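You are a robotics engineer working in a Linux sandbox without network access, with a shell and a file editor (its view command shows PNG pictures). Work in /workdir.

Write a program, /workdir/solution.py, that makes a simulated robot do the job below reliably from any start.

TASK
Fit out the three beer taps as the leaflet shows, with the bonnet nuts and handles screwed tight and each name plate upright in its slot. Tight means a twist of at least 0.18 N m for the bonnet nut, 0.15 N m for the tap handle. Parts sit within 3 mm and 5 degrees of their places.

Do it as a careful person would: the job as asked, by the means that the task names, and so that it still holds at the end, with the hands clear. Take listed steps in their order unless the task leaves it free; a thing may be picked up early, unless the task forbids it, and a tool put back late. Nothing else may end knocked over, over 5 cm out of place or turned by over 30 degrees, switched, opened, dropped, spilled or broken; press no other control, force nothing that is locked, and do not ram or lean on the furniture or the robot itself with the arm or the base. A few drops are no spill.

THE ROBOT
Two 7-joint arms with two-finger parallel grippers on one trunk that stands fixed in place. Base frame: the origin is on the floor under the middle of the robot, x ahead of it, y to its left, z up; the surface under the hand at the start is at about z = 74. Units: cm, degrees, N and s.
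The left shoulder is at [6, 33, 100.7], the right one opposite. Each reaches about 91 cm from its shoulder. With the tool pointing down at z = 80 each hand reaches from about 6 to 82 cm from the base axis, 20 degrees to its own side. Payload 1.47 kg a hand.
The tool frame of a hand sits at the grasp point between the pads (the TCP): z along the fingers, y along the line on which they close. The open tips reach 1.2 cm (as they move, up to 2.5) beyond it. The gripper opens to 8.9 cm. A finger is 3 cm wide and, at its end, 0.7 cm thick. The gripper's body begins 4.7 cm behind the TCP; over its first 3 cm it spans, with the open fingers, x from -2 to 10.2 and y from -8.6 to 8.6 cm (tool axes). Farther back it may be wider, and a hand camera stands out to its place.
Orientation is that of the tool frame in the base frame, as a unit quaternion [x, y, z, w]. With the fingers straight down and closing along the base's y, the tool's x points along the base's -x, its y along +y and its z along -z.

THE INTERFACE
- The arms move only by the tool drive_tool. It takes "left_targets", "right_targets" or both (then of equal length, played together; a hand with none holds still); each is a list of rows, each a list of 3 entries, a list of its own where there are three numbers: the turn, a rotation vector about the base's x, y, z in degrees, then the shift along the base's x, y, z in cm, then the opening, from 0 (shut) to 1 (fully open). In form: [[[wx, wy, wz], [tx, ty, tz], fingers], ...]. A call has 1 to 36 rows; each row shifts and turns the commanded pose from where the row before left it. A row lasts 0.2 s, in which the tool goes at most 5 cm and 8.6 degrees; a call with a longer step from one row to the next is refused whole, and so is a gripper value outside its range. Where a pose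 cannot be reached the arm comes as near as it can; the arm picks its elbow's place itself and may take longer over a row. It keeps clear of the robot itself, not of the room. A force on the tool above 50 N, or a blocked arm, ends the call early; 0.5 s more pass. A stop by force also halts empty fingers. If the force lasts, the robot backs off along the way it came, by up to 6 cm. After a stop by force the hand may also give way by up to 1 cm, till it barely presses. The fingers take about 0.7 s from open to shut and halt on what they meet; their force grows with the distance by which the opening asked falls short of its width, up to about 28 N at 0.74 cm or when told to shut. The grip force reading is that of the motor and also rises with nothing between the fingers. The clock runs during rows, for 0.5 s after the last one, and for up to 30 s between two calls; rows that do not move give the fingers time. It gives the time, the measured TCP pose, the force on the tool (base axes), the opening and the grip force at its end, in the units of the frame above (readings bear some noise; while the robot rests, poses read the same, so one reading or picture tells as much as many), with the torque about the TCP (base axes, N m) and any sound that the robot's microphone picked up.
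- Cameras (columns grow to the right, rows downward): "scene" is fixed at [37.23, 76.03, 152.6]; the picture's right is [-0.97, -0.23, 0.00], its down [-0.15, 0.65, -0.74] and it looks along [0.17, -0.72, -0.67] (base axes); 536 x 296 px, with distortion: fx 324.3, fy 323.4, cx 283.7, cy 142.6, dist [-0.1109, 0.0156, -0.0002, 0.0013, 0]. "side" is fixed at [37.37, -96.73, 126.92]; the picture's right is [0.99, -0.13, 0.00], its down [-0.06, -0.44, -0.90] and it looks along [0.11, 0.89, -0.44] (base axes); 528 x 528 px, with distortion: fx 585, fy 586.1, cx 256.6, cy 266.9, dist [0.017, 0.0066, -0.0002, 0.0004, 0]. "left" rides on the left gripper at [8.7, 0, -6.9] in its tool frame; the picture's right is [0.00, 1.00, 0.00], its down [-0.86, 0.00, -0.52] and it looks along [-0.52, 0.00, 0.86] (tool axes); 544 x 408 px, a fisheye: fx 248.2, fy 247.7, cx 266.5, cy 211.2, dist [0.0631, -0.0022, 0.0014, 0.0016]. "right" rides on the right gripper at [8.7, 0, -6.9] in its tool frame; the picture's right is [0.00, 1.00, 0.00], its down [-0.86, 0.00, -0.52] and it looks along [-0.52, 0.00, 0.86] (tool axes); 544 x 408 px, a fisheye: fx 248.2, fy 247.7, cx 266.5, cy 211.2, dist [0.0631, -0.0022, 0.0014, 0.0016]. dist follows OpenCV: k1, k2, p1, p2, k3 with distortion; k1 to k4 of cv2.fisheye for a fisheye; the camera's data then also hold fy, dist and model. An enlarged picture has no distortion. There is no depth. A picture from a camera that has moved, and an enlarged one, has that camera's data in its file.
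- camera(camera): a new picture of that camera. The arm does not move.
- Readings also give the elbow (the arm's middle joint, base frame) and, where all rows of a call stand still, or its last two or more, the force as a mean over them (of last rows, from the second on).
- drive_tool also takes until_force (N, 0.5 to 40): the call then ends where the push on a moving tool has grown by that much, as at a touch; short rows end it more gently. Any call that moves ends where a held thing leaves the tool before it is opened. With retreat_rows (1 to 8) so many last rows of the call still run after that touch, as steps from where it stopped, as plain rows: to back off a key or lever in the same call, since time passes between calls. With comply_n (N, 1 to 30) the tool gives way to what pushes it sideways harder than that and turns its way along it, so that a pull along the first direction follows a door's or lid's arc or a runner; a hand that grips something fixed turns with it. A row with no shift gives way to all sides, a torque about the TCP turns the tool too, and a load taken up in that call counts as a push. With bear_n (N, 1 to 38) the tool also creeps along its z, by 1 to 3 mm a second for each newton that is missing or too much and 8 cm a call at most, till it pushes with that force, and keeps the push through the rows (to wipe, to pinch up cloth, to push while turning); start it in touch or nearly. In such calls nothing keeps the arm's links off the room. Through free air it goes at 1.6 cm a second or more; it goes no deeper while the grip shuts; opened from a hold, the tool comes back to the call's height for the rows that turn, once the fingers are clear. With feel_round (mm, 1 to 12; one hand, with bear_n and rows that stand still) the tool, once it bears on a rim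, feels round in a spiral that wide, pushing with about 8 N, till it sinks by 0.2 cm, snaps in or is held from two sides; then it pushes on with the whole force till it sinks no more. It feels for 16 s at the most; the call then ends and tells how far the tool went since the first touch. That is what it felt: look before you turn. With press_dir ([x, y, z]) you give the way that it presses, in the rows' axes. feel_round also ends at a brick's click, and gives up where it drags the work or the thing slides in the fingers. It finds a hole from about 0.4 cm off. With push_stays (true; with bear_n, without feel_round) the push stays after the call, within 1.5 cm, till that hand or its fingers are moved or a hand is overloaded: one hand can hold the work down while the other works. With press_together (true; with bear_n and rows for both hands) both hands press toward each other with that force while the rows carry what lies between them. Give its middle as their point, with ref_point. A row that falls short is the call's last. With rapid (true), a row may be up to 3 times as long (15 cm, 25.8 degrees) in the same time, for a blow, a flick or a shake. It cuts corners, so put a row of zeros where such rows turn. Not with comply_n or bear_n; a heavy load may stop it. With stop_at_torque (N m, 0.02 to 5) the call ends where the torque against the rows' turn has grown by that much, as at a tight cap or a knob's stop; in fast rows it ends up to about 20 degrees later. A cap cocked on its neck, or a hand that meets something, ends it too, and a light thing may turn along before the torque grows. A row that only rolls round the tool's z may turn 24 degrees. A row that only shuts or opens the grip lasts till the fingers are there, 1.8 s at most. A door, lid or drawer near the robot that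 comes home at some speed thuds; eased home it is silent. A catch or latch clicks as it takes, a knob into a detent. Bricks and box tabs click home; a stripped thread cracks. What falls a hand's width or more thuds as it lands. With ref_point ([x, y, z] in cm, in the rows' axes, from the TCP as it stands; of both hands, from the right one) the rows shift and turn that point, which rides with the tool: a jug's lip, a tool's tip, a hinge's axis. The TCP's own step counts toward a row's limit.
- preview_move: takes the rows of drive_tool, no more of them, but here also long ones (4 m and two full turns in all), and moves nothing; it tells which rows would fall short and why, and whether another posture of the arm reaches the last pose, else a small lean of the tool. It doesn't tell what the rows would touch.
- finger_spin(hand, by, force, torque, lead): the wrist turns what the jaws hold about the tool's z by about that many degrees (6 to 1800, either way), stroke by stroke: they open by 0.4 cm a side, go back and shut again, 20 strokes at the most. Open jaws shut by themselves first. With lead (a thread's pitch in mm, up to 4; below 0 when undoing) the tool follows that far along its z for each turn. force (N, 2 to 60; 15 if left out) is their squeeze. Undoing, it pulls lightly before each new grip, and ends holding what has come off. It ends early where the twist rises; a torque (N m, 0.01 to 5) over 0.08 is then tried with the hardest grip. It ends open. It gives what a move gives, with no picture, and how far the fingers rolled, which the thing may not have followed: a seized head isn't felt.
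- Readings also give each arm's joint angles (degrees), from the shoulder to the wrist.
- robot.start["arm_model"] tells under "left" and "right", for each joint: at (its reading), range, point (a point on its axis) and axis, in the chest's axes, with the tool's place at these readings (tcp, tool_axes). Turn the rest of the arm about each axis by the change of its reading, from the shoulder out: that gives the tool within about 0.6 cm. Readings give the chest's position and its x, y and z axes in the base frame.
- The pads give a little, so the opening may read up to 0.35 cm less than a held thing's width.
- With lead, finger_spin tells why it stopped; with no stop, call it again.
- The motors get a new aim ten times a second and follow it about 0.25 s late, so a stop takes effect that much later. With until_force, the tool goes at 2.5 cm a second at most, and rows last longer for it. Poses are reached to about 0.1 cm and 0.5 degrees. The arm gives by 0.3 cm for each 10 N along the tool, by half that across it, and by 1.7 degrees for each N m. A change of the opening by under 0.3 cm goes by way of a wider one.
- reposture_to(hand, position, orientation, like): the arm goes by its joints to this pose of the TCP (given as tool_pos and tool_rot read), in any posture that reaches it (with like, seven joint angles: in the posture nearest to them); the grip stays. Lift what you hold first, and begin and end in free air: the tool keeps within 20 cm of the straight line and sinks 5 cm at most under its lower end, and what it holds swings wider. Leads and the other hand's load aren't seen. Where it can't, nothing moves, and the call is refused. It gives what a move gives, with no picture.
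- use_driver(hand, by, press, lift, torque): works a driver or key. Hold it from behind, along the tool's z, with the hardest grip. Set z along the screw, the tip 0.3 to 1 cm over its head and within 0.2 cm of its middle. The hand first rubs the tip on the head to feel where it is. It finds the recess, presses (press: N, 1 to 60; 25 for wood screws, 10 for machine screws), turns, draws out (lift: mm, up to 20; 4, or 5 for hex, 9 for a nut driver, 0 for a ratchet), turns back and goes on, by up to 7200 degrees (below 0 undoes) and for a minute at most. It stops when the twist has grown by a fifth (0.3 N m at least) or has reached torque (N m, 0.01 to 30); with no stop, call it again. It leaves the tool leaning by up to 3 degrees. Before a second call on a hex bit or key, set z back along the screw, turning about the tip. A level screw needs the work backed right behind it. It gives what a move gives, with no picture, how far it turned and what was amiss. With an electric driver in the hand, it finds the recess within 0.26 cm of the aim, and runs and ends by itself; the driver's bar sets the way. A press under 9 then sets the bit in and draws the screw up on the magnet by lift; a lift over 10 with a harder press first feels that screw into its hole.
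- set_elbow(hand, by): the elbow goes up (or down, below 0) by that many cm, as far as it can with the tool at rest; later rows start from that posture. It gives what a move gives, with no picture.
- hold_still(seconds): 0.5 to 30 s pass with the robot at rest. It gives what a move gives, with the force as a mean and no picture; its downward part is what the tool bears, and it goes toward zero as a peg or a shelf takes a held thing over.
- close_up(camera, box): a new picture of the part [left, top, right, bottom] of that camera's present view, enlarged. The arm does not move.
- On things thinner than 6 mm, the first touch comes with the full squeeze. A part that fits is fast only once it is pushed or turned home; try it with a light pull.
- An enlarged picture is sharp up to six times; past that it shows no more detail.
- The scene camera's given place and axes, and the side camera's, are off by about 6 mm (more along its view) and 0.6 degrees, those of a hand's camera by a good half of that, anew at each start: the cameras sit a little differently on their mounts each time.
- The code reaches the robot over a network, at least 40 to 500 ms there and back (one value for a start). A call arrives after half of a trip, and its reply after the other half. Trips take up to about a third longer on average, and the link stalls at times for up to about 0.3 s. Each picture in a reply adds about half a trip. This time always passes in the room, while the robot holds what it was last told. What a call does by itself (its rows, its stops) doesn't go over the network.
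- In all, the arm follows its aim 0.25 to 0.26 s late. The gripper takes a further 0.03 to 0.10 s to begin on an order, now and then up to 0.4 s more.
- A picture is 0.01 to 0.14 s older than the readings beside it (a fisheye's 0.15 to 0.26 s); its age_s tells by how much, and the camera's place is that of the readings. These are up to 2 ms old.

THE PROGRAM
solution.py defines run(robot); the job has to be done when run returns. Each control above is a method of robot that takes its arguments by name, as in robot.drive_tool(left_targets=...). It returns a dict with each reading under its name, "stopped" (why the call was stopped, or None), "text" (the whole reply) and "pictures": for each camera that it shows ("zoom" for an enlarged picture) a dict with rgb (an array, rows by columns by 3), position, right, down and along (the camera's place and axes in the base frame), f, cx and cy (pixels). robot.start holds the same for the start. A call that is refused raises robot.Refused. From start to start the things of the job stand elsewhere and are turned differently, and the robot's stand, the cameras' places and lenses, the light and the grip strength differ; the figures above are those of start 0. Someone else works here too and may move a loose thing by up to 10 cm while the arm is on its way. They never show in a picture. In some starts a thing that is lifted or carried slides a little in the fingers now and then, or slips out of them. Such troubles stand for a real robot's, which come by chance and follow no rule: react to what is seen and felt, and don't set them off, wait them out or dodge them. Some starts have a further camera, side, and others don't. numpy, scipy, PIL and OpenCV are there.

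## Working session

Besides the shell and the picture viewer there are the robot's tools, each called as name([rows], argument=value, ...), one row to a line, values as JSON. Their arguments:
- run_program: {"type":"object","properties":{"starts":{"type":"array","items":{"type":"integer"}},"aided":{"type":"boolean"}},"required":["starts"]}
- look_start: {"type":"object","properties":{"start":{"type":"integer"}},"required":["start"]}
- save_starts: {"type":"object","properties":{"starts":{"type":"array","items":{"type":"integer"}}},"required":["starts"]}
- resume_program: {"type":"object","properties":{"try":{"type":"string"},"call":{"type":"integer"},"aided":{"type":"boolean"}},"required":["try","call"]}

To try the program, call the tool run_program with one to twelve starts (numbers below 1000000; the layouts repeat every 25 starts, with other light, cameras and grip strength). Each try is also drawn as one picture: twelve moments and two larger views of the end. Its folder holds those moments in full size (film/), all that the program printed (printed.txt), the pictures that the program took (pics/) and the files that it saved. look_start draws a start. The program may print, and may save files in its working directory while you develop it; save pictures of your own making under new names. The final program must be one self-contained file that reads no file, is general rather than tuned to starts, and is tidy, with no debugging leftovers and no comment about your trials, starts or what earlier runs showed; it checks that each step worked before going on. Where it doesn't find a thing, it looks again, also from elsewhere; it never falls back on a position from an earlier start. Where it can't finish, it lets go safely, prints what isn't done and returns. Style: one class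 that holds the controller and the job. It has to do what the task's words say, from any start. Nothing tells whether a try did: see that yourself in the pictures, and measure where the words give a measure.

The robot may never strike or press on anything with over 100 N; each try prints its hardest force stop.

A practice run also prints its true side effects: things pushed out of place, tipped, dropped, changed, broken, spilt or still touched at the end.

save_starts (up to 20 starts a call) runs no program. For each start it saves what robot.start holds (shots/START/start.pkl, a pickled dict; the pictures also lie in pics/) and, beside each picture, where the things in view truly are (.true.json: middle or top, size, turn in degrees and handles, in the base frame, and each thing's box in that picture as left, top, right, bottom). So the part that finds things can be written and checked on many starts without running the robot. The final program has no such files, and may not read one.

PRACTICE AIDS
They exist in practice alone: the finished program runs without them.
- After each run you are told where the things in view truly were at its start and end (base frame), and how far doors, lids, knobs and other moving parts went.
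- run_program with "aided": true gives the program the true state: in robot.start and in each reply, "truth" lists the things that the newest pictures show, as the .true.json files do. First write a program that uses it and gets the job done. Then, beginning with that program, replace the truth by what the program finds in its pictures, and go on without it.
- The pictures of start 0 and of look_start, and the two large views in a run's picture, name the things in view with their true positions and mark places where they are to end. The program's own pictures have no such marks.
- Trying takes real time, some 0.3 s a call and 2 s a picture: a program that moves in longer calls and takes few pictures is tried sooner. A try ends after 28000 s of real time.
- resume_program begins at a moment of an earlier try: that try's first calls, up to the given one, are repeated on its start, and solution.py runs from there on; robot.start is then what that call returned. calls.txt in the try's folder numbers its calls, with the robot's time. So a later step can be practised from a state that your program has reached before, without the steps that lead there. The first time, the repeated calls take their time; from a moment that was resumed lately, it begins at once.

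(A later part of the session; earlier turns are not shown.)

```bash
cd /workdir; sed -n 150,430p lay.txt | cut -c1-110 | grep -v "name plate" | awk '{ if ($1=="==") print; else printf "%s %s %s%s%s t%s| ", $1,$2,$3,$4,$5,$(NF-2) }' | cut -c1-900
cat > solution.py <<'E'
import numpy as np, cv2
def run(robot):
    def sv(name,r):
        for k,p in r['pictures'].items():
            cv2.imwrite(f'{name}_{k}.png',p['rgb'][...,::-1])
            print(name,k,{a:(b if a!='rgb' else b.shape) for a,b in p.items()})
        print(r['text'])
    sv('a',robot.close_up(camera='scene',box=[85,0,260,130]))
    sv('b',robot.close_up(camera='side',box=[170,200,310,310]))
    sv('c',robot.close_up(camera='side',box=[30,190,160,300]))
    sv('d',robot.close_up(camera='side',box=[280,300,470,470]))
    print(robot.start.get('truth'))
E
```

```text
tap handle (31.1,21.7,78.7) t0| tap handle (47.2,16.8,78.7) t0| tap handle (55.1,43.9,79.6) t0| == 9 ['scene', 'right', 'left', 'side'] [38.22, 8.53, 109.3] [35.18, -17.25, 113.55] [0.0, -0.0, 100.69] [ 22.
ball washer (29.9,25.1,74.4) t0| ball washer (36.2,35.8,74.4) t0| ball washer (44.9,34.6,74.4) t0| bonnet nut (29.5,-17.1,75.0) t0| bonnet nut (46.2,-11.3,75.0) t0| bonnet nut (71.4,-7.9,75.0) t0| lever collar (24.3,14.7,74.5) t0| lever collar (39.8,41.3,74.5) t0| lever collar (48.3,12.6,74.5) t0| slotted oak rail(34.5,4.6, t0| tap handle (29.8,36.1,78.7) t0| tap handle (47.4,24.2,78.7) t0| tap handle (49.2,2.7,78.7) t0| == 10 ['scene', 'right', 'left', 'side'] [38.55, 6.98, 108.54] [38.67, -25.44, 105.76] [0.01, 0.0, 100.7] [132
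ball washer (56.5,18.2,74.4) t0| ball washer (61.6,-4.0,74.4) t0| ball washer (62.6,23.5,74.4) t0| bonnet nut (53.6,-38.1,75.0) t0| bonnet nut (57.2,-5.9,75.0) t0| bonnet nut (64.0,-24.6,75.0) t0| lever collar (45.5,24.2,74.5) t0| lever collar (55.3,12.0,74.5) t0| lever collar (73.8,47.4,74.5) t0| slotted oak rail(68.0,1.9, t0| tap handle (67.9,25.8,76.1) t86| tap handle (77.4,14.7,78.7) t0| tap handle (79.4,45.5,75.2) t87| == 11 ['scene', 'right', 'left', 'side'] [38.7, 6.02, 111.03] [35.32, -29.88, 113.25] [-0.0, 0.01, 100.7] [ 39
ball washer (53.6,36.6,74.4) t0| ball washer (54.2,52.2,74.4) t0| ball washer (65.0,48.5,74.4) t0| bonnet nut (38.4,-14.8,75.0) t0| bonnet nut (43.1,-40.9,75.0) t0| bonnet nut (58.3,-18.3,75.0) t0| lever collar (39.5,8.7,74.5) t0| lever collar (41.0,36.7,74.5) t0| lever collar (53.1,21.6,74.5) t0| slotted oak rail(46.0,-10.2, t0| tap handle (37.3,25.3,78.7) t0| tap handle (40.3,32.0,78.7) t0| tap handle (54.4,5.0,78.7) t0| == 12 ['scene', 'right', 'left', 'side'] [44.65, 12.2, 105.36] [42.52, -18.27, 104.33] [-0.0, -0.0, 100.71] [ 
ball washer (33.8,37.7,74.4) t0| ball washer (43.4,29.5,74.4) t0| ball washer (49.0,36.3,74.4) t0| bonnet nut (41.3,-12.9,75.0) t0| bonnet nut (72.0,-19.8,75.0) t0| bonnet nut (73.3,-8.5,75.0) t0| lever collar (40.0,45.2,74.5) t0| lever collar (47.5,55.0,74.5) t0| lever collar (52.7,50.4,74.5) t0| slotted oak rail(41.5,10.9, t0| tap handle (42.5,36.6,78.7) t0| tap handle (54.6,35.8,79.6) t0| tap handle (61.1,30.4,79.6) t0| == 13 ['scene', 'right', 'left', 'side'] [38.93, 25.01, 108.76] [37.02, -12.74, 107.74] [-0.01, -0.01, 100.7] 
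ball washer (25.9,44.5,74.4) t0| ball washer (45.5,25.6,74.4) t0| ball washer (59.5,50.4,74.4) t0| bonnet nut (42.9,-24.9,75.0) t0| bonnet nut (64.4,-29.1,75.0) t0| bonnet nut (64.4,13.2,75.0) t0| lever collar (28.0,55.0,74.5) t0| lever collar (40.9,24.3,74.5) t0| lever collar (40.9,46.0,74.5) t0| slotted oak rail(33.9,15.8, t0| tap handle (34.1,47.5,78.7) t0| tap handle (38.1,36.8,78.7) t0| tap handle (55.0,55.3,78.7) t0| == 14 ['scene', 'right', 'left', 'side'] [34.1, 19.27, 112.47] [36.57, -14.02, 111.27] [0.0, -0.01, 100.71] [ 
ball washer (55.2,60.3,74.4) t0| ball washer (59.7,18.0,74.4) t0| ball washer (59.7,41.5,74.4) t0| bonnet nut (52.6,-2.6,75.0) t0| bonnet nut (55.5,14.0,75.0) t0| bonnet nut (80.0,-3.5,75.0) t0| lever collar (52.0,30.1,74.5) t0| lever collar (55.0,23.5,74.5) t0| lever collar (60.9,30.6,74.5) t0| slotted oak rail(44.5,15.6, t0| tap handle (43.9,50.9,78.7) t0| tap handle (55.4,48.2,78.7) t0| tap handle (63.0,34.6,78.7) t0| == 15 ['scene', 'right', 'left', 'side'] [42.06, 19.29, 108.2] [34.76, -18.06, 113.36] [0.01, -0.03, 100.7] [-
ball washer (37.2,41.9,74.4) t0| ball washer (51.6,50.3,74.4) t0| ball washer (68.1,52.9,74.4) t0| bonnet nut (49.5,-6.9,75.0) t0| bonnet nut (80.8,-13.1,75.0) t0| bonnet nut (83.7,-3.5,75.0) t0| lever collar (45.4,44.5,74.5) t0| lever collar (48.4,14.2,74.5) t0| lever collar (54.3,24.5,74.5) t0| slotted oak rail(39.6,13.7, t0| tap handle (47.1,37.4,78.7) t0| tap handle (72.9,29.9,75.2) t87| tap handle (75.3,-1.6,78.7) t0| == 16 ['scene', 'right', 'left', 'side'] [39.01, 3.56, 106.69] [38.18, -26.1, 110.47] [0.01, -0.01, 100.69] [ 
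ball washer (37.0,26.1,74.4) t0| ball washer (39.8,15.0,74.4) t0| ball washer (42.6,9.6,74.4) t0| bonnet nut (44.0,-35.0,75.0) t0| bonnet nut (49.9,-5.5,75.0) t0| bonnet nut (69.8,-27.6,75.0) t0| lever collar (44.4,2.5,74.5) t0| lever collar (48.1,42.7,74.5) t0| lever collar (64.2,-2.0,74.5) t0| slotted oak rail(37.0,-11.1, t0| tap handle (32.6,13.2,78.7) t0| tap handle (41.2,31.1,78.7) t0| tap handle (66.6,9.4,78.7) t0| == 17 ['scene', 'right', 'left', 'side'] [35.91, 15.61, 111.33] [35.99, -15.42, 113.29] [-0.01, -0.0, 100.7] [
ball washer (31.9,5.1,74.4) t0| ball washer (41.6,44.8,74.4) t0| ball washer (54.4,12.4,74.4) t0| bonnet nut (49.7,0.5,75.0) t0| bonnet nut (54.2,-44.4,75.0) t0| bonnet nut (65.5,-18.5,75.0) t0| lever collar (28.6,25.9,74.5) t0| lever collar (46.7,48.8,74.5) t0| slotted oak rail(40.3,11.7, t0| tap handle (47.2,44.1,78.7) t0| tap handle (49.7,25.1,78.7) t0| tap handle (56.1,36.0,79.6) t0| == 18 ['scene', 'right', 'left', 'side'] [46.2, 2.78, 113.59] [42.28, -40.13, 107.82] [0.01, -0.01, 100.69] [1
ball washer (53.4,1.7,74.4) t0| ball washer (56.7,7.4,74.4) t0| ball washer (75.1,22.1,74.4) t0| bonnet nut (53.3,-14.1,75.0) t0| bonnet nut (54.8,-31.2,75.0) t0| bonnet nut (80.3,-33.8,75.0) t0| lever collar (40.8,32.1,74.5) t0| lever collar (43.7,-1.0,74.5) t0| lever collar (75.0,7.3,74.5) t0| slotted oak rail(63.3,-4.3, t0| tap handle (44.9,24.1,78.7) t0| tap handle (56.7,29.8,78.7) t0| tap handle (69.0,19.8,79.6) t0| == 19 ['scene', 'right', 'left', 'side'] [41.14, 21.18, 107.19] [37.93, -9.75, 113.84] [-0.0, -0.01, 100.69] [
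ball washer (38.2,46.1,74.4) t0| ball washer (39.5,52.0,74.4) t0| ball washer (57.2,18.6,74.4) t0| bonnet nut (47.8,-2.5,75.0) t0| bonnet nut (77.7,17.1,75.0) t0| bonnet nut (84.3,-6.6,75.0) t0| lever collar (47.5,43.6,74.5) t0| lever collar (52.5,23.8,74.5) t0| slotted oak rail(40.6,21.1, t0| tap handle (50.3,53.8,78.7) t0| tap handle (55.1,48.0,78.7) t0| tap handle (63.6,61.6,78.7) t0| == 20 ['scene', 'right', 'left', 'side'] [37.42, 11.5, 107.05] [34.13, -19.18, 114.3] [0.02, -0.02, 100.71] [ 
ball washer (39.8,21.3,74.4) t0| ball washer (45.4,41.6,74.4) t0| bonnet nut (47.9,-16.6,75.0) t0| bonnet nut (49.4,-5.8,75.0) t0| bonnet nut (52.5,6.6,75.0) t0| lever collar (40.1,41.8,74.5) t0| lever collar (41.1,25.0,74.5) t0| lever collar (46.3,31.5,74.5) t0| slotted oak rail(36.4,-0.8, t0| tap handle (33.0,29.4,78.7) t0| tap handle (45.6,53.0,78.7) t0| tap handle (57.0,40.0,79.6) t0| == 21 ['scene', 'right', 'left', 'side'] [38.91, 4.43, 109.16] [37.6, -26.97, 110.19] [-0.0, 0.0, 100.7] [ -5.
ball washer (40.5,48.1,74.4) t0| ball washer (42.7,15.6,74.4) t0| ball washer (58.9,43.1,74.4) t0| bonnet nut (46.6,-42.7,75.0) t0| bonnet nut (50.5,-12.3,75.0) t0| bonnet nut (71.0,-11.0,75.0) t0| lever collar (33.4,17.4,74.5) t0| lever collar (46.2,10.8,74.5) t0| lever collar (71.2,4.5,74.5) t0| slotted oak rail(38.7,-21.3, t0| tap handle (33.3,11.0,78.7) t0| tap handle (33.5,33.8,78.7) t0| tap handle (41.6,30.0,78.7) t0| == 22 ['scene', 'right', 'left', 'side'] [38.65, 6.4, 106.95] [42.36, -28.15, 107.29] [-0.0, -0.02, 100.69] [ 
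ball washer (32.9,32.9,74.4) t0| ball washer (48.8,18.1,74.4) t0| ball washer (59.6,47.4,74.4) t0| bonnet nut (31.5,-3.3,75.0) t0| bonnet nut (48.8,0.4,75.0) t0| bonnet nut (66.1,-23.5,75.0) t0| lever collar (33.5,14.5,74.5) t0| lever collar (48.4,22.2,74.5) t0| lever collar (51.2,12.7,74.5) t0| slotted oak rail(40.6,1.4, t0| tap handle (38.2,31.8,78.7) t0| tap handle (43.5,29.3,78.7) t0| tap handle (53.4,44.6,79.6) t0| == 23 ['scene', 'right', 'left', 'side'] [41.95, 19.58, 107.76] [37.28, -11.98, 112.82] [0.01, 0.01, 100.69] [
ball washer (35.4,27.5,74.4) t0| ball washer (36.6,44.9,74.4) t0| ball washer (51.1,57.7,74.4) t0| bonnet nut (35.5,8.4,75.0) t0| bonnet nut (82.8,-25.6,75.0) t0| lever collar (36.1,20.2,74.5) t0| lever collar (38.1,40.9,74.5) t0| lever collar (38.4,55.1,74.5) t0| slotted oak rail(43.1,18.4, t0| tap handle (55.9,33.3,78.7) t0| tap handle (57.4,23.5,78.7) t0| tap handle (77.0,16.4,78.7) t0| == 24 ['scene', 'right', 'left', 'side'] [37.85, 10.06, 109.7] [34.46, -18.63, 114.31] [-0.0, -0.01, 100.68] [
ball washer (44.7,36.1,74.4) t0| ball washer (57.4,14.6,74.4) t0| ball washer (58.5,40.0,74.4) t0| bonnet nut (52.5,-44.5,75.0) t0| bonnet nut (59.1,-12.5,75.0) t0| bonnet nut (82.1,-29.4,75.0) t0| lever collar (50.5,19.1,74.5) t0| lever collar (54.1,24.6,74.5) t0| lever collar (56.4,45.0,74.5) t0| slotted oak rail(45.3,-4.8, t0| tap handle (47.7,24.5,78.7) t0| tap handle (52.3,34.0,78.7) t0| tap handle (57.5,-3.4,78.7) t0| 
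```

run_program(starts=[1], aided=true)

```text
start 1: the program ran to its end; ended at 2 s after 4 calls; force stops 0; side effects: none; picture: runs/004_start1/film.png
truly, at the start (base frame, cm): slotted oak rail middle [39.8, -22.3, 74.8], turned -98.0 degrees; ball washer middle [42.7, 1.6, 74.4], turned -61.0 degrees; lever collar middle [38.6, 7.4, 74.5], turned 121.0 degrees; name plate middle [67.0, -51.0, 77.6], turned -90.0 degrees; ball washer middle [50.9, -16.1, 74.4], turned 178.0 degrees; lever collar middle [43.3, 24.2, 74.5], turned -64.0 degrees; name plate middle [57.0, -41.0, 77.6], turned -90.0 degrees; ball washer middle [51.8, -4.3, 74.4], turned 39.0 degrees; lever collar middle [47.5, 14.5, 74.5], turned 105.0 degrees; name plate middle [62.0, -46.0, 77.6], turned -90.0 degrees; bonnet nut middle [49.6, -51.8, 75.0], turned 57.0 degrees; tap handle middle [48.3, 20.1, 78.7], turned -180.0 degrees; bonnet nut middle [42.7, -55.8, 75.0], turned -6.0 degrees; tap handle middle [38.0, 13.8, 78.7], turned -30.0 degrees; bonnet nut middle [62.7, -62.2, 75.0], turned 159.0 degrees; tap handle middle [68.8, 7.5, 75.3], turned 139.0 degrees
truly, at the end (base frame, cm): slotted oak rail middle [39.8, -22.3, 74.8], turned -98.0 degrees; ball washer middle [42.7, 1.6, 74.4], turned -61.0 degrees; lever collar middle [38.6, 7.4, 74.5], turned 121.0 degrees; name plate middle [67.0, -51.0, 77.6], turned -90.0 degrees; ball washer middle [50.9, -16.1, 74.4], turned 178.0 degrees; lever collar middle [43.3, 24.2, 74.5], turned -64.0 degrees; name plate middle [57.0, -41.0, 77.6], turned -90.0 degrees; ball washer middle [51.8, -4.3, 74.4], turned 39.0 degrees; lever collar middle [47.5, 14.5, 74.5], turned 105.0 degrees; name plate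 middle [62.0, -46.0, 77.6], turned -90.0 degrees; bonnet nut middle [49.6, -51.8, 75.0], turned 57.0 degrees; tap handle middle [48.3, 20.1, 78.7], turned -180.0 degrees; bonnet nut middle [42.7, -55.8, 75.0], turned -6.0 degrees; tap handle middle [38.0, 13.8, 78.7], turned -30.0 degrees; bonnet nut middle [62.7, -62.2, 75.0], turned 159.0 degrees; tap handle middle [68.8, 7.5, 75.3], turned 139.0 degrees
, 528, 3)}
4.08 times; it has an f, cx and cy of its own
d zoom {'position': array([  0.59, -95.56, 131.72]), 'right': array([ 0.777 , -0.6295,  0.    ]), 'down': array([-0.2892, -0.3569, -0.8882]), 'along': array([ 0.5592,  0.6901, -0.4594]), 'f': 1640.7, 'cx': -65.1, 'cy': -64.0, 'age_s': 0.071, 'rgb': (528, 528, 3)}
2.79 times; it has an f, cx and cy of its own
[{'name': 'slotted oak rail', 'centre': [39.8, -22.3, 74.8], 'size': [34.8, 5.4, 1.6], 'yaw': -98.0, 'tilt': 0, 'foot_top_z': [74.0, 75.6]}, {'name': 'ball washer', 'centre': [42.7, 1.6, 74.4], 'size': [1.7, 1.6, 0.8], 'yaw': -61.0, 'tilt': 0, 'foot_top_z': [74.0, 74.8]}, {'name': 'lever collar', 'centre': [38.6, 7.4, 74.5], 'size': [1.9, 1.8, 1.1], 'yaw': 121.0, 'tilt': 0, 'foot_top_z': [74.0, 75.1]}, {'name': 'name plate', 'centre': [67.0, -51.0, 77.6], 'size': [6.0, 0.5, 6.0], 'yaw': -90.0, 'tilt': 0, 'foot_top_z': [74.6, 80.6]}, {'name': 'ball washer', 'centre': [50.9, -16.1, 74.4], 'size': [1.7, 1.6, 0.8], 'yaw': 178.0, 'tilt': 0, 'foot_top_z': [74.0, 74.8]}, {'name': 'lever collar', 'centre': [43.3, 24.2, 74.5], 'size': [1.9, 1.8, 1.1], 'yaw': -64.0, 'tilt': 0, 'foot_top_z': [74.0, 75.1]}, {'name': 'name plate', 'centre': [57.0, -41.0, 77.6], 'size': [6.0, 0.5, 6.0], 'yaw': -90.0, 'tilt': 0, 'foot_top_z': [74.6, 80.6]}, {'name': 'ball washer', 'centre': [51.8, -4.3, 74.4], 'size': [1.7, 1.6, 0.8], 'yaw':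 39.0, 'tilt': 0, 'foot_top_z': [74.0, 74.8]}, {'name': 'lever collar', 'centre': [47.5, 14.5, 74.5], 'size': [1.9, 1.8, 1.1], 'yaw': 105.0, 'tilt': 0, 'foot_top_z': [74.0, 75.1]}, {'name': 'name plate', 'centre': [62.0, -46.0, 77.6], 'size': [6.0, 0.5, 6.0], 'yaw': -90.0, 'tilt': 0, 'foot_top_z': [74.6, 80.6]}, {'name': 'bonnet nut', 'centre': [49.6, -51.8, 75.0], 'size': [2.7, 2.7, 2.0], 'yaw': 57.0, 'tilt': 0, 'foot_top_z': [74.0, 76.0]}, {'name': 'tap handle', 'centre': [48.3, 20.1, 78.7], 'size': [2.8, 2.8, 9.5], 'yaw': -180.0, 'tilt': 0, 'foot_top_z': [74.0, 83.5]}, {'name': 'bonnet nut', 'centre': [42.7, -55.8, 75.0], 'size': [2.7, 2.7, 2.0], 'yaw': -6.0, 'tilt': 0, 'foot_top_z': [74.0, 76.0]}, {'name': 'tap handle', 'centre': [38.0, 13.8, 78.7], 'size': [2.8, 2.8, 9.5], 'yaw': -30.0, 'tilt': 0, 'foot_top_z': [74.0, 83.5]}, {'name': 'bonnet nut', 'centre': [62.7, -62.2, 75.0], 'size': [2.7, 2.7, 2.0], 'yaw': 159.0, 'tilt': 0, 'foot_top_z': [74.0, 76.0]}, {'name': 'tap handle', 'centre': [68.8, 7.5, 75.3], 'size': [2.8, 2.8, 9.5], 'yaw': 139.0, 'tilt': 89, 'foot_top_z': [73.2, 77.4]}]
```

```bash
cd /workdir; ls -R runs/004_start1; cat runs/004_start1/calls.txt
```

```text
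runs/004_start1:
a_zoom.png
b_zoom.png
c_zoom.png
calls.txt
d_zoom.png
film
film.png
pics
printed.txt
solution.py

runs/004_start1/film:
00_0s.png
01_0s.png
02_0s.png
03_0s.png
04_0s.png
05_0s.png
06_2s.png
07_2s.png
08_2s.png
09_2s.png
10_2s.png
11_2s.png

runs/004_start1/pics:
000_left.json
000_left.png
000_right.json
000_right.png
000_scene.json
000_scene.png
000_side.json
000_side.png
001_zoom.json
001_zoom.png
002_zoom.json
002_zoom.png
003_zoom.json
003_zoom.png
004_zoom.json
004_zoom.png
1 0.3 s close_up
2 0.7 s close_up
3 1.1 s close_up
4 1.5 s close_up
```

View /workdir/runs/004_start1/a_zoom.png

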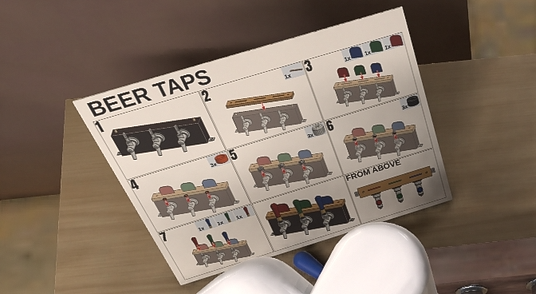

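View /workdir/runs/004_start1/b_zoom.png

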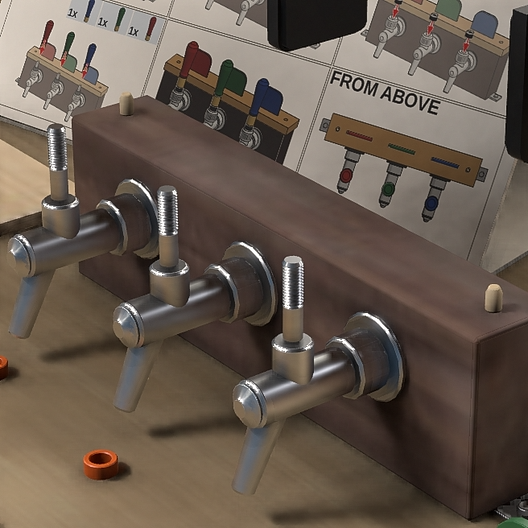

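View /workdir/runs/004_start1/c_zoom.png

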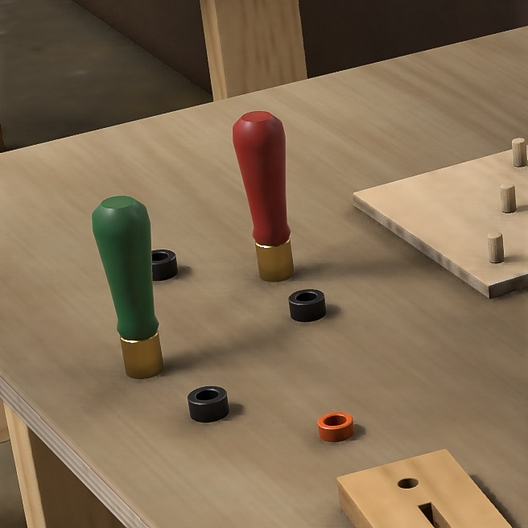

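View /workdir/runs/004_start1/d_zoom.png

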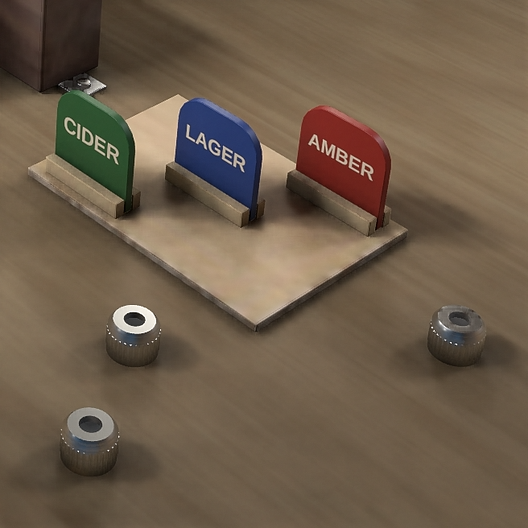

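```bash
cd /workdir; cat > solution.py <<'E'
import numpy as np, cv2
def run(robot):
    def sv(name,r):
        for k,p in r['pictures'].items():
            cv2.imwrite(f'{name}_{k}.png',p['rgb'][...,::-1])
        print(r['text'])
    s=robot.start
    p=np.array(s['left_tool_pos'])
    # move forward and tilt toward the leaflet
    tgt=np.array([52,14,112.])
    n=10
    rows=[[[0,-2.5,0],list((tgt-p)/n),1.0]]*n
    r=robot.drive_tool(left_targets=rows)
    sv('m',r)
    r=robot.camera(camera='left'); sv('c',r)
E
python3 - <<'E'
import cv2,numpy as np
ims=[]
for s in range(25):
    im=cv2.imread(f'/workdir/shots/{s}/pics/000_scene.png')
    im=cv2.resize(im,(480,265)); cv2.putText(im,str(s),(5,25),0,1,(0,255,255),2); ims.append(im)
ims+= [np.zeros_like(ims[0])]*3
cv2.imwrite('/workdir/pics/sc_a.png',np.vstack([np.hstack(ims[i*3:i*3+3]) for i in range(4)]))
cv2.imwrite('/workdir/pics/sc_b.png',np.vstack([np.hstack(ims[12+i*3:12+i*3+3]) for i in range(5)]))
E
```

```text
(no output)
```

run_program(starts=[0], aided=true)

```text
start 0: the program ran to its end; ended at 3 s after 2 calls; force stops 0; side effects: none; picture: runs/005_start0/film.png
truly, at the start (base frame, cm): slotted oak rail middle [43.5, 1.9, 74.8], turned -89.0 degrees; ball washer middle [53.8, -11.1, 74.4], turned -88.0 degrees; lever collar middle [52.8, 6.4, 74.5], turned -14.0 degrees; name plate middle [67.0, -36.0, 77.6], turned -90.0 degrees; ball washer middle [50.5, 1.0, 74.4], turned -127.0 degrees; lever collar middle [65.6, 23.2, 74.5], turned -19.0 degrees; name plate middle [57.0, -26.0, 77.6], turned -90.0 degrees; ball washer middle [55.6, 20.5, 74.4], turned 121.0 degrees; lever collar middle [35.4, 13.1, 74.5], turned -86.0 degrees; name plate middle [62.0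, -31.0, 77.6], turned -90.0 degrees; bonnet nut middle [36.6, 3.0, 75.0], turned 18.0 degrees; tap handle middle [65.6, 37.0, 79.6], turned 131.0 degrees; bonnet nut middle [48.7, -20.5, 75.0], turned 22.0 degrees; tap handle middle [67.8, 31.1, 79.6], turned -98.0 degrees; bonnet nut middle [62.5, -48.8, 75.0], turned 9.0 degrees; tap handle middle [49.9, 29.8, 78.7], turned 33.0 degrees
truly, at the end (base frame, cm): slotted oak rail middle [43.5, 1.9, 74.8], turned -89.0 degrees; ball washer middle [53.8, -11.1, 74.4], turned -88.0 degrees; lever collar middle [52.8, 6.4, 74.5], turned -14.0 degrees; name plate middle [67.0, -36.0, 77.6], turned -90.0 degrees; ball washer middle [50.5, 1.0, 74.4], turned -127.0 degrees; lever collar middle [65.6, 23.2, 74.5], turned -19.0 degrees; name plate middle [57.0, -26.0, 77.6], turned -90.0 degrees; ball washer middle [55.6, 20.5, 74.4], turned 121.0 degrees; lever collar middle [35.4, 13.1, 74.5], turned -86.0 degrees; name plate middle [62.0, -31.0, 77.6], turned -90.0 degrees; bonnet nut middle [36.6, 3.0, 75.0], turned 18.0 degrees; tap handle middle [65.6, 37.0, 79.6], turned 131.0 degrees; bonnet nut middle [48.7, -20.5, 75.0], turned 22.0 degrees; tap handle middle [67.8, 31.1, 79.6], turned -98.0 degrees; bonnet nut middle [62.5, -48.8, 75.0], turned 9.0 degrees; tap handle middle [49.9, 29.8, 78.7], turned 33.0 degrees
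clock: 2.8
left_tool_pos: [52.03, 14.0, 112.02]
left_tool_rot: [0.001, 0.976, 0.001, 0.216]
left_force: [-0.3, 0.7, -0.2]
left_wrist_torque: [0.01, -0.03, 0.02]
left_opening: 8.88
left_gripper_force: 0.1
left_joint angles: [46.1, -14.1, -16.8, 113.9, -18.7, 58.8, -144.4]
left_elbow: [5.42, 35.65, 130.2]
right_tool_pos: [40.08, -23.16, 103.82]
right_tool_rot: [0.0, 1.0, 0.0, 0.001]
right_force: [-0.4, -0.6, 0.3]
right_wrist_torque: [-0.02, -0.01, 0.04]
right_opening: 8.88
right_gripper_force: 0.1
right_joint angles: [76.7, -38.6, -45.5, 127.3, -26.7, 82.8, -138.2]
right_elbow: [6.09, -48.82, 125.55]
left joints allow a turn about the tool's z of: [30.0, -330.0]
chest position: [-0.0, -0.01, 100.69]
chest axes: [[1.0, 0.0, 0.0], [0.0, 1.0, 0.0001], [0.0, -0.0001, 1.0]]
taken
```

View /workdir/pics/sc_a.png

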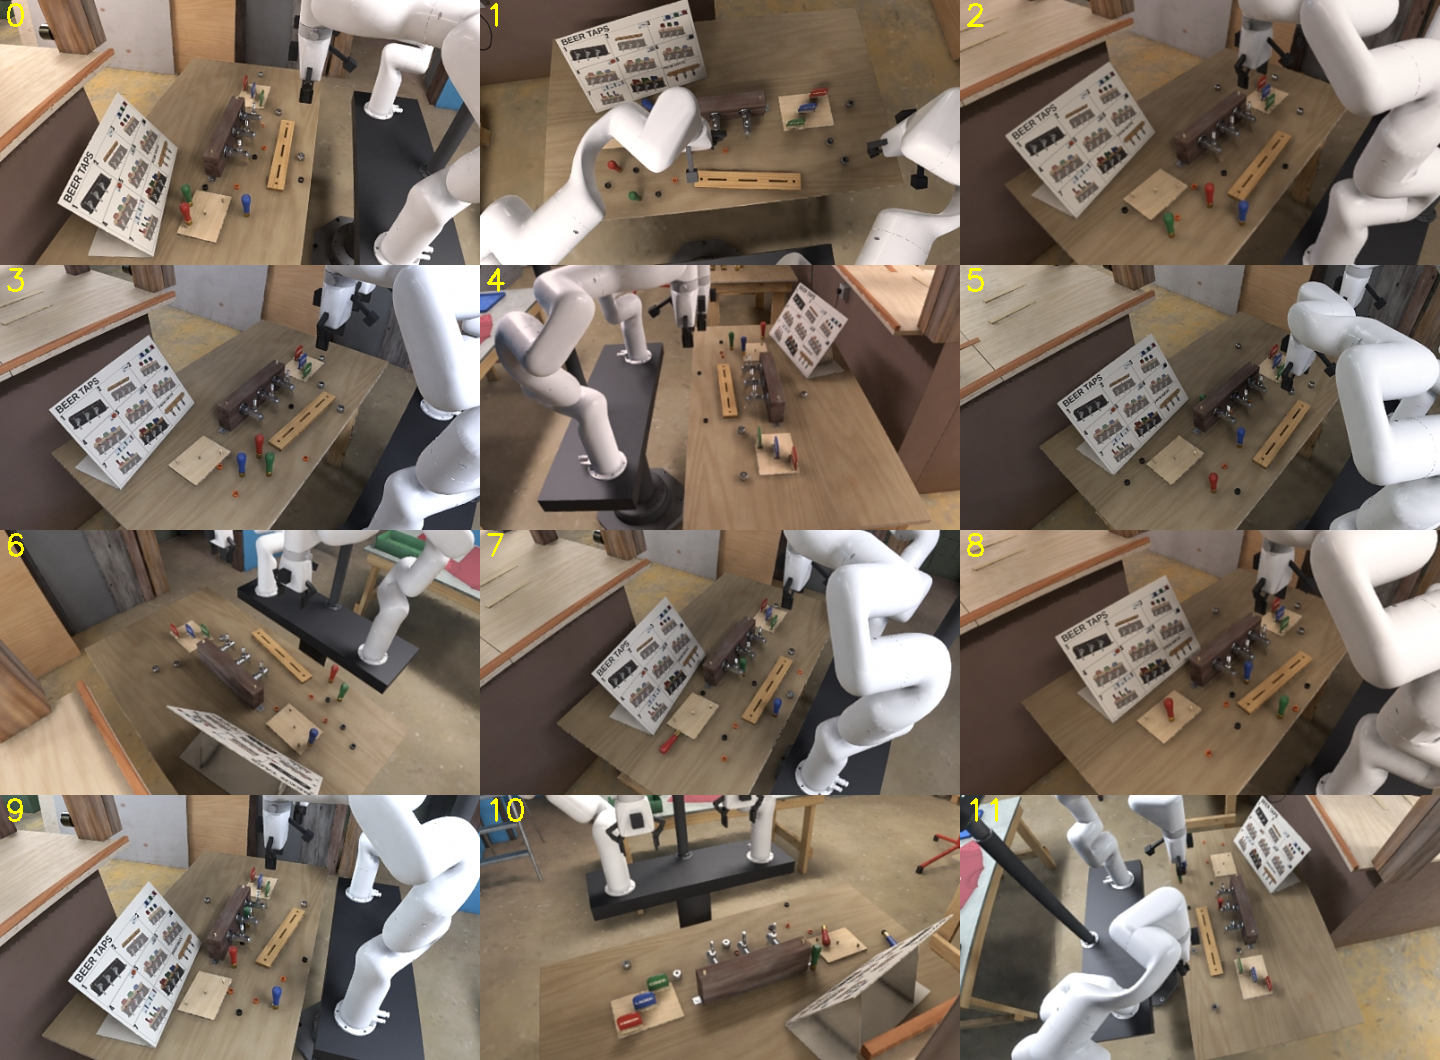

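View /workdir/pics/sc_b.png

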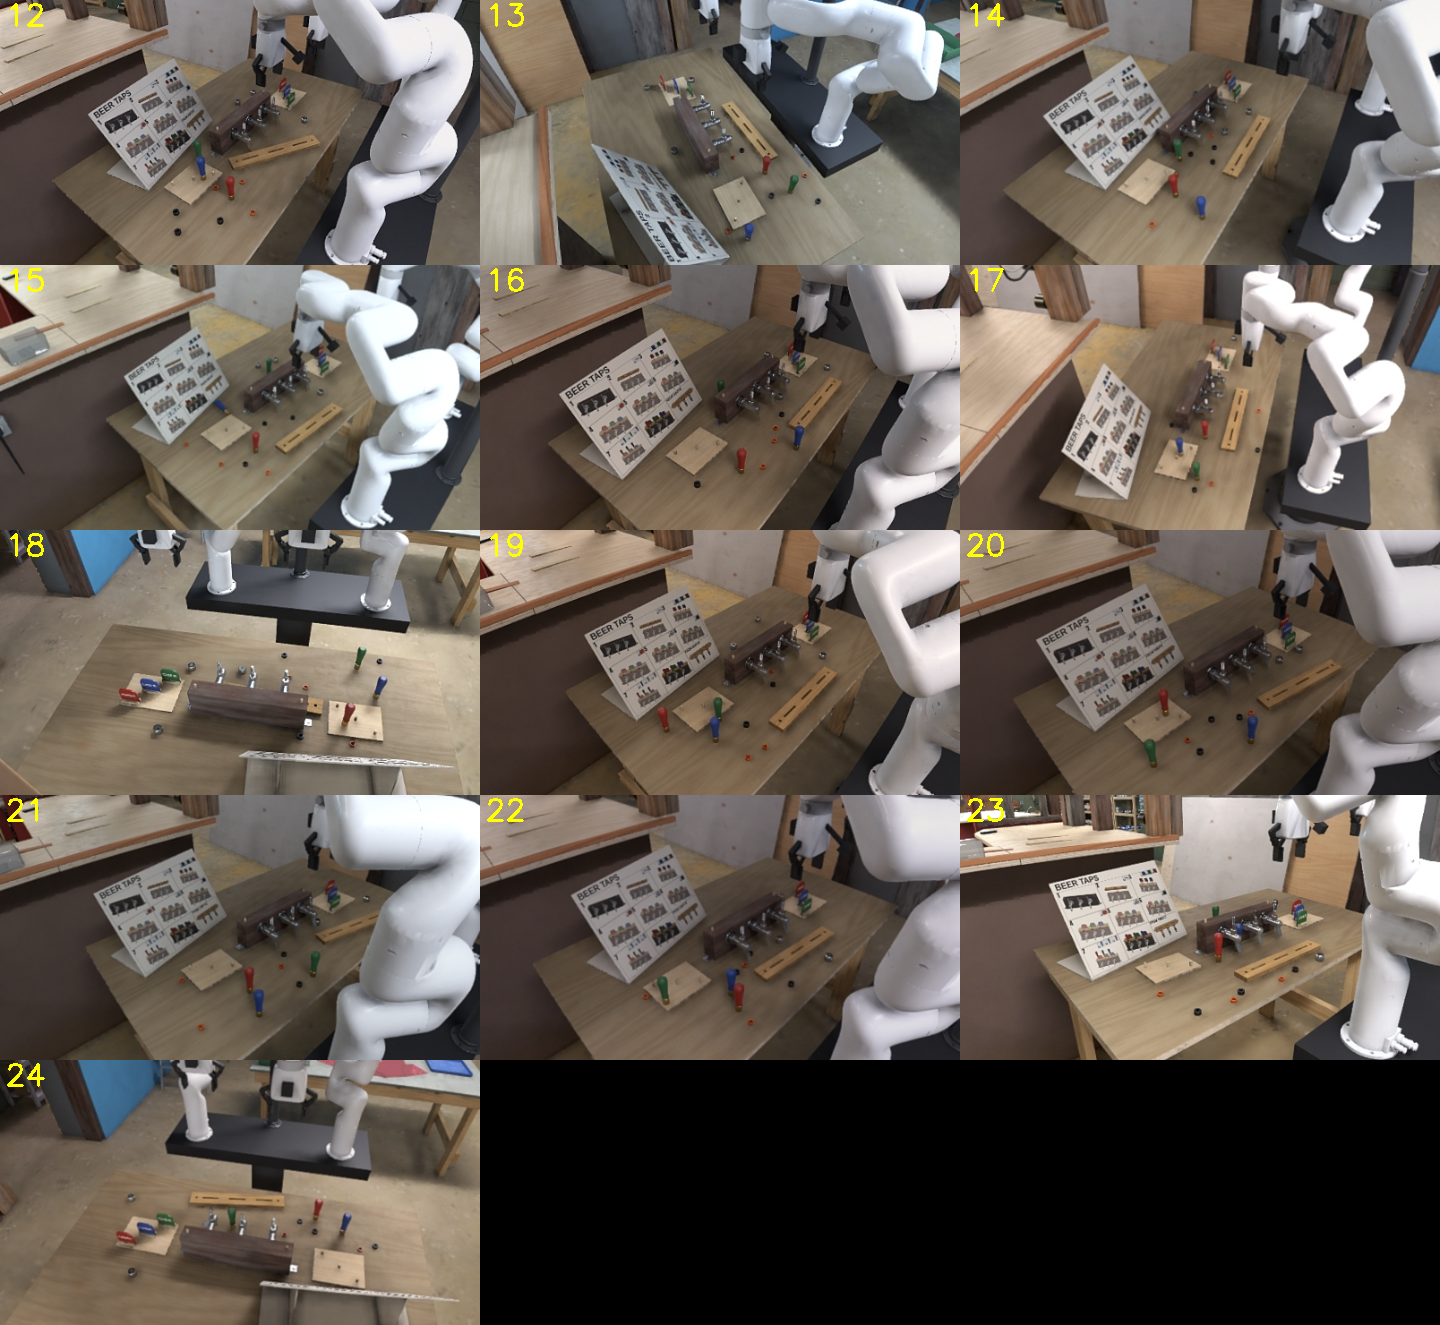

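View /workdir/runs/005_start0/c_left.png

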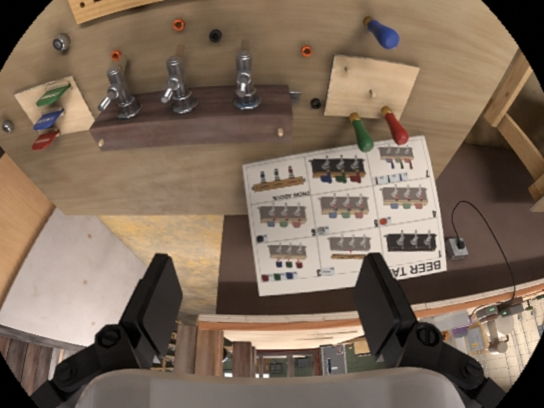

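```bash
cd /workdir; ls runs/005_start0 runs/005_start0/pics; cat runs/005_start0/printed.txt | head -30
```

```text
runs/005_start0:
c_left.png
calls.txt
film
film.png
pics
printed.txt
solution.py

runs/005_start0/pics:
000_left.json
000_left.png
000_right.json
000_right.png
000_scene.json
000_scene.png
000_side.json
000_side.png
002_left.json
002_left.png
clock: 2.8
left_tool_pos: [52.03, 14.0, 112.02]
left_tool_rot: [0.001, 0.976, 0.001, 0.216]
left_force: [-0.3, 0.7, -0.2]
left_wrist_torque: [0.01, -0.03, 0.02]
left_opening: 8.88
left_gripper_force: 0.1
left_joint angles: [46.1, -14.1, -16.8, 113.9, -18.7, 58.8, -144.4]
left_elbow: [5.42, 35.65, 130.2]
right_tool_pos: [40.08, -23.16, 103.82]
right_tool_rot: [0.0, 1.0, 0.0, 0.001]
right_force: [-0.4, -0.6, 0.3]
right_wrist_torque: [-0.02, -0.01, 0.04]
right_opening: 8.88
right_gripper_force: 0.1
right_joint angles: [76.7, -38.6, -45.5, 127.3, -26.7, 82.8, -138.2]
right_elbow: [6.09, -48.82, 125.55]
left joints allow a turn about the tool's z of: [30.0, -330.0]
chest position: [-0.0, -0.01, 100.69]
chest axes: [[1.0, 0.0, 0.0], [0.0, 1.0, 0.0001], [0.0, -0.0001, 1.0]]
taken
```

```bash
cd /workdir; cat > solution.py <<'E'
import numpy as np, cv2
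def run(robot):
    def sv(name,r):
        for k,p in r['pictures'].items():
            cv2.imwrite(f'{name}_{k}.png',p['rgb'][::-1,::-1,::-1])
            print(name,k,{a:(b if a!='rgb' else b.shape) for a,b in p.items()})
        print(r['text'])
    s=robot.start
    p=np.array(s['left_tool_pos'])
    tgt=np.array([52,14,112.])
    n=10
    rows=[[[0,-2.5,0],list((tgt-p)/n),1.0]]*n
    r=robot.drive_tool(left_targets=rows)
    for i in range(3):
        for j in range(3):
            x=240+i*62+j*5; y=150+j*42-i*8
            sv(f'z{2-j}{2-i}',robot.close_up(camera='left',box=[x-8,y-6,x+82,y+62]))
    sv('taps',robot.close_up(camera='left',box=[150,30,310,150]))
E
```

```text
(no output)
```

run_program(starts=[0])

```text
start 0: the program ran to its end; ended at 7 s after 11 calls; force stops 0; side effects: none; picture: runs/006_start0/film.png
truly, at the start (base frame, cm): slotted oak rail middle [43.5, 1.9, 74.8], turned -89.0 degrees; ball washer middle [53.8, -11.1, 74.4], turned -88.0 degrees; lever collar middle [52.8, 6.4, 74.5], turned -14.0 degrees; name plate middle [67.0, -36.0, 77.6], turned -90.0 degrees; ball washer middle [50.5, 1.0, 74.4], turned -127.0 degrees; lever collar middle [65.6, 23.2, 74.5], turned -19.0 degrees; name plate middle [57.0, -26.0, 77.6], turned -90.0 degrees; ball washer middle [55.6, 20.5, 74.4], turned 121.0 degrees; lever collar middle [35.4, 13.1, 74.5], turned -86.0 degrees; name plate middle [62.0, -31.0, 77.6], turned -90.0 degrees; bonnet nut middle [36.6, 3.0, 75.0], turned 18.0 degrees; tap handle middle [65.6, 37.0, 79.6], turned 131.0 degrees; bonnet nut middle [48.7, -20.5, 75.0], turned 22.0 degrees; tap handle middle [67.8, 31.1, 79.6], turned -98.0 degrees; bonnet nut middle [62.5, -48.8,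 75.0], turned 9.0 degrees; tap handle middle [49.9, 29.8, 78.7], turned 33.0 degrees
truly, at the end (base frame, cm): slotted oak rail middle [43.5, 1.9, 74.8], turned -89.0 degrees; ball washer middle [53.8, -11.1, 74.4], turned -88.0 degrees; lever collar middle [52.8, 6.4, 74.5], turned -14.0 degrees; name plate middle [67.0, -36.0, 77.6], turned -90.0 degrees; ball washer middle [50.5, 1.0, 74.4], turned -127.0 degrees; lever collar middle [65.6, 23.2, 74.5], turned -19.0 degrees; name plate middle [57.0, -26.0, 77.6], turned -90.0 degrees; ball washer middle [55.6, 20.5, 74.4], turned 121.0 degrees; lever collar middle [35.4, 13.1, 74.5], turned -86.0 degrees; name plate middle [62.0, -31.0, 77.6], turned -90.0 degrees; bonnet nut middle [36.6, 3.0, 75.0], turned 18.0 degrees; tap handle middle [65.6, 37.0, 79.6], turned 131.0 degrees; bonnet nut middle [48.7, -20.5, 75.0], turned 22.0 degrees; tap handle middle [67.8, 31.1, 79.6], turned -98.0 degrees; bonnet nut middle [62.5, -48.8, 75.0], turned 9.0 degrees; tap handle middle [49.9, 29.8, 78.7], turned 33.0 degrees
4.71]), 'right': array([0.0027, 1.    , 0.0027]), 'down': array([ 0.5568, -0.0038,  0.8306]), 'along': array([ 8.306e-01, -7.000e-04, -5.568e-01]), 'f': 1430.8, 'cx': 146.2, 'cy': -34.7, 'age_s': 0.21, 'rgb': (544, 544, 3)}
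5.76 times; it has an f, cx and cy of its own
z21 zoom {'position': array([ 41.34,  14.06, 114.71]), 'right': array([0.0027, 1.    , 0.0027]), 'down': array([ 0.5568, -0.0038,  0.8306]), 'along': array([ 8.306e-01, -7.000e-04, -5.568e-01]), 'f': 1335.7, 'cx': -148.7, 'cy': 513.2, 'age_s': 0.223, 'rgb': (544, 544, 3)}
5.38 times; it has an f, cx and cy of its own
z11 zoom {'position': array([ 41.34,  14.06, 114.71]), 'right': array([0.0027, 1.    , 0.0028]), 'down': array([ 0.5569, -0.0038,  0.8306]), 'along': array([ 8.306e-01, -7.000e-04, -5.569e-01]), 'f': 1358.8, 'cx': -178.6, 'cy': 266.8, 'age_s': 0.213, 'rgb': (544, 544, 3)}
5.47 times; it has an f, cx and cy of its own
z01 zoom {'position': array([ 41.34,  14.06, 114.71]), 'right': array([0.0027, 1.    , 0.0028]), 'down': array([ 0.5569, -0.0039,  0.8305]), 'along': array([ 8.305e-01, -7.000e-04, -5.569e-01]), 'f': 1301.2, 'cx': -197.9, 'cy': 24.8, 'age_s': 0.216, 'rgb': (544, 544, 3)}
5.24 times; it has an f, cx and cy of its own
z20 zoom {'position': array([ 41.34,  14.06, 114.71]), 'right': array([0.0027, 1.    , 0.0028]), 'down': array([ 0.5569, -0.0039,  0.8305]), 'along': array([ 8.305e-01, -7.000e-04, -5.569e-01]), 'f': 1081.1, 'cx': -404.9, 'cy': 526.5, 'age_s': 0.229, 'rgb': (544, 544, 3)}
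4.36 times; it has an f, cx and cy of its own
z10 zoom {'position': array([ 41.34,  14.06, 114.71]), 'right': array([0.0027, 1.    , 0.0028]), 'down': array([ 0.5569, -0.0038,  0.8305]), 'along': array([ 8.306e-01, -7.000e-04, -5.569e-01]), 'f': 1112.7, 'cx': -441.3, 'cy': 310.7, 'age_s': 0.219, 'rgb': (544, 544, 3)}
4.48 times; it has an f, cx and cy of its own
z00 zoom {'position': array([ 41.34,  14.06, 114.71]), 'right': array([0.0027, 1.    , 0.0028]), 'down': array([ 0.5569, -0.0039,  0.8306]), 'along': array([ 8.306e-01, -7.000e-04, -5.569e-01]), 'f': 1056.4, 'cx': -442.9, 'cy': 90.5, 'age_s': 0.232, 'rgb': (544, 544, 3)}
4.26 times; it has an f, cx and cy of its own
taps zoom {'position': array([ 41.34,  14.06, 114.71]), 'right': array([0.0027, 1.    , 0.0028]), 'down': array([ 0.5569, -0.0039,  0.8305]), 'along': array([ 8.305e-01, -7.000e-04, -5.569e-01]), 'f': 678.9, 'cx': 402.9, 'cy': 671.9, 'age_s': 0.225, 'rgb': (544, 544, 3)}
2.74 times; it has an f, cx and cy of its own
```

```bash
cd /workdir; python3 - <<'E'
import cv2,numpy as np
d='runs/006_start0/'
cv2.imwrite('pics/leaf.png',np.vstack([np.hstack([cv2.imread(f'{d}z{j}{i}_zoom.png') for i in range(3)]) for j in range(3)]))
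E
```

```text
(no output)
```

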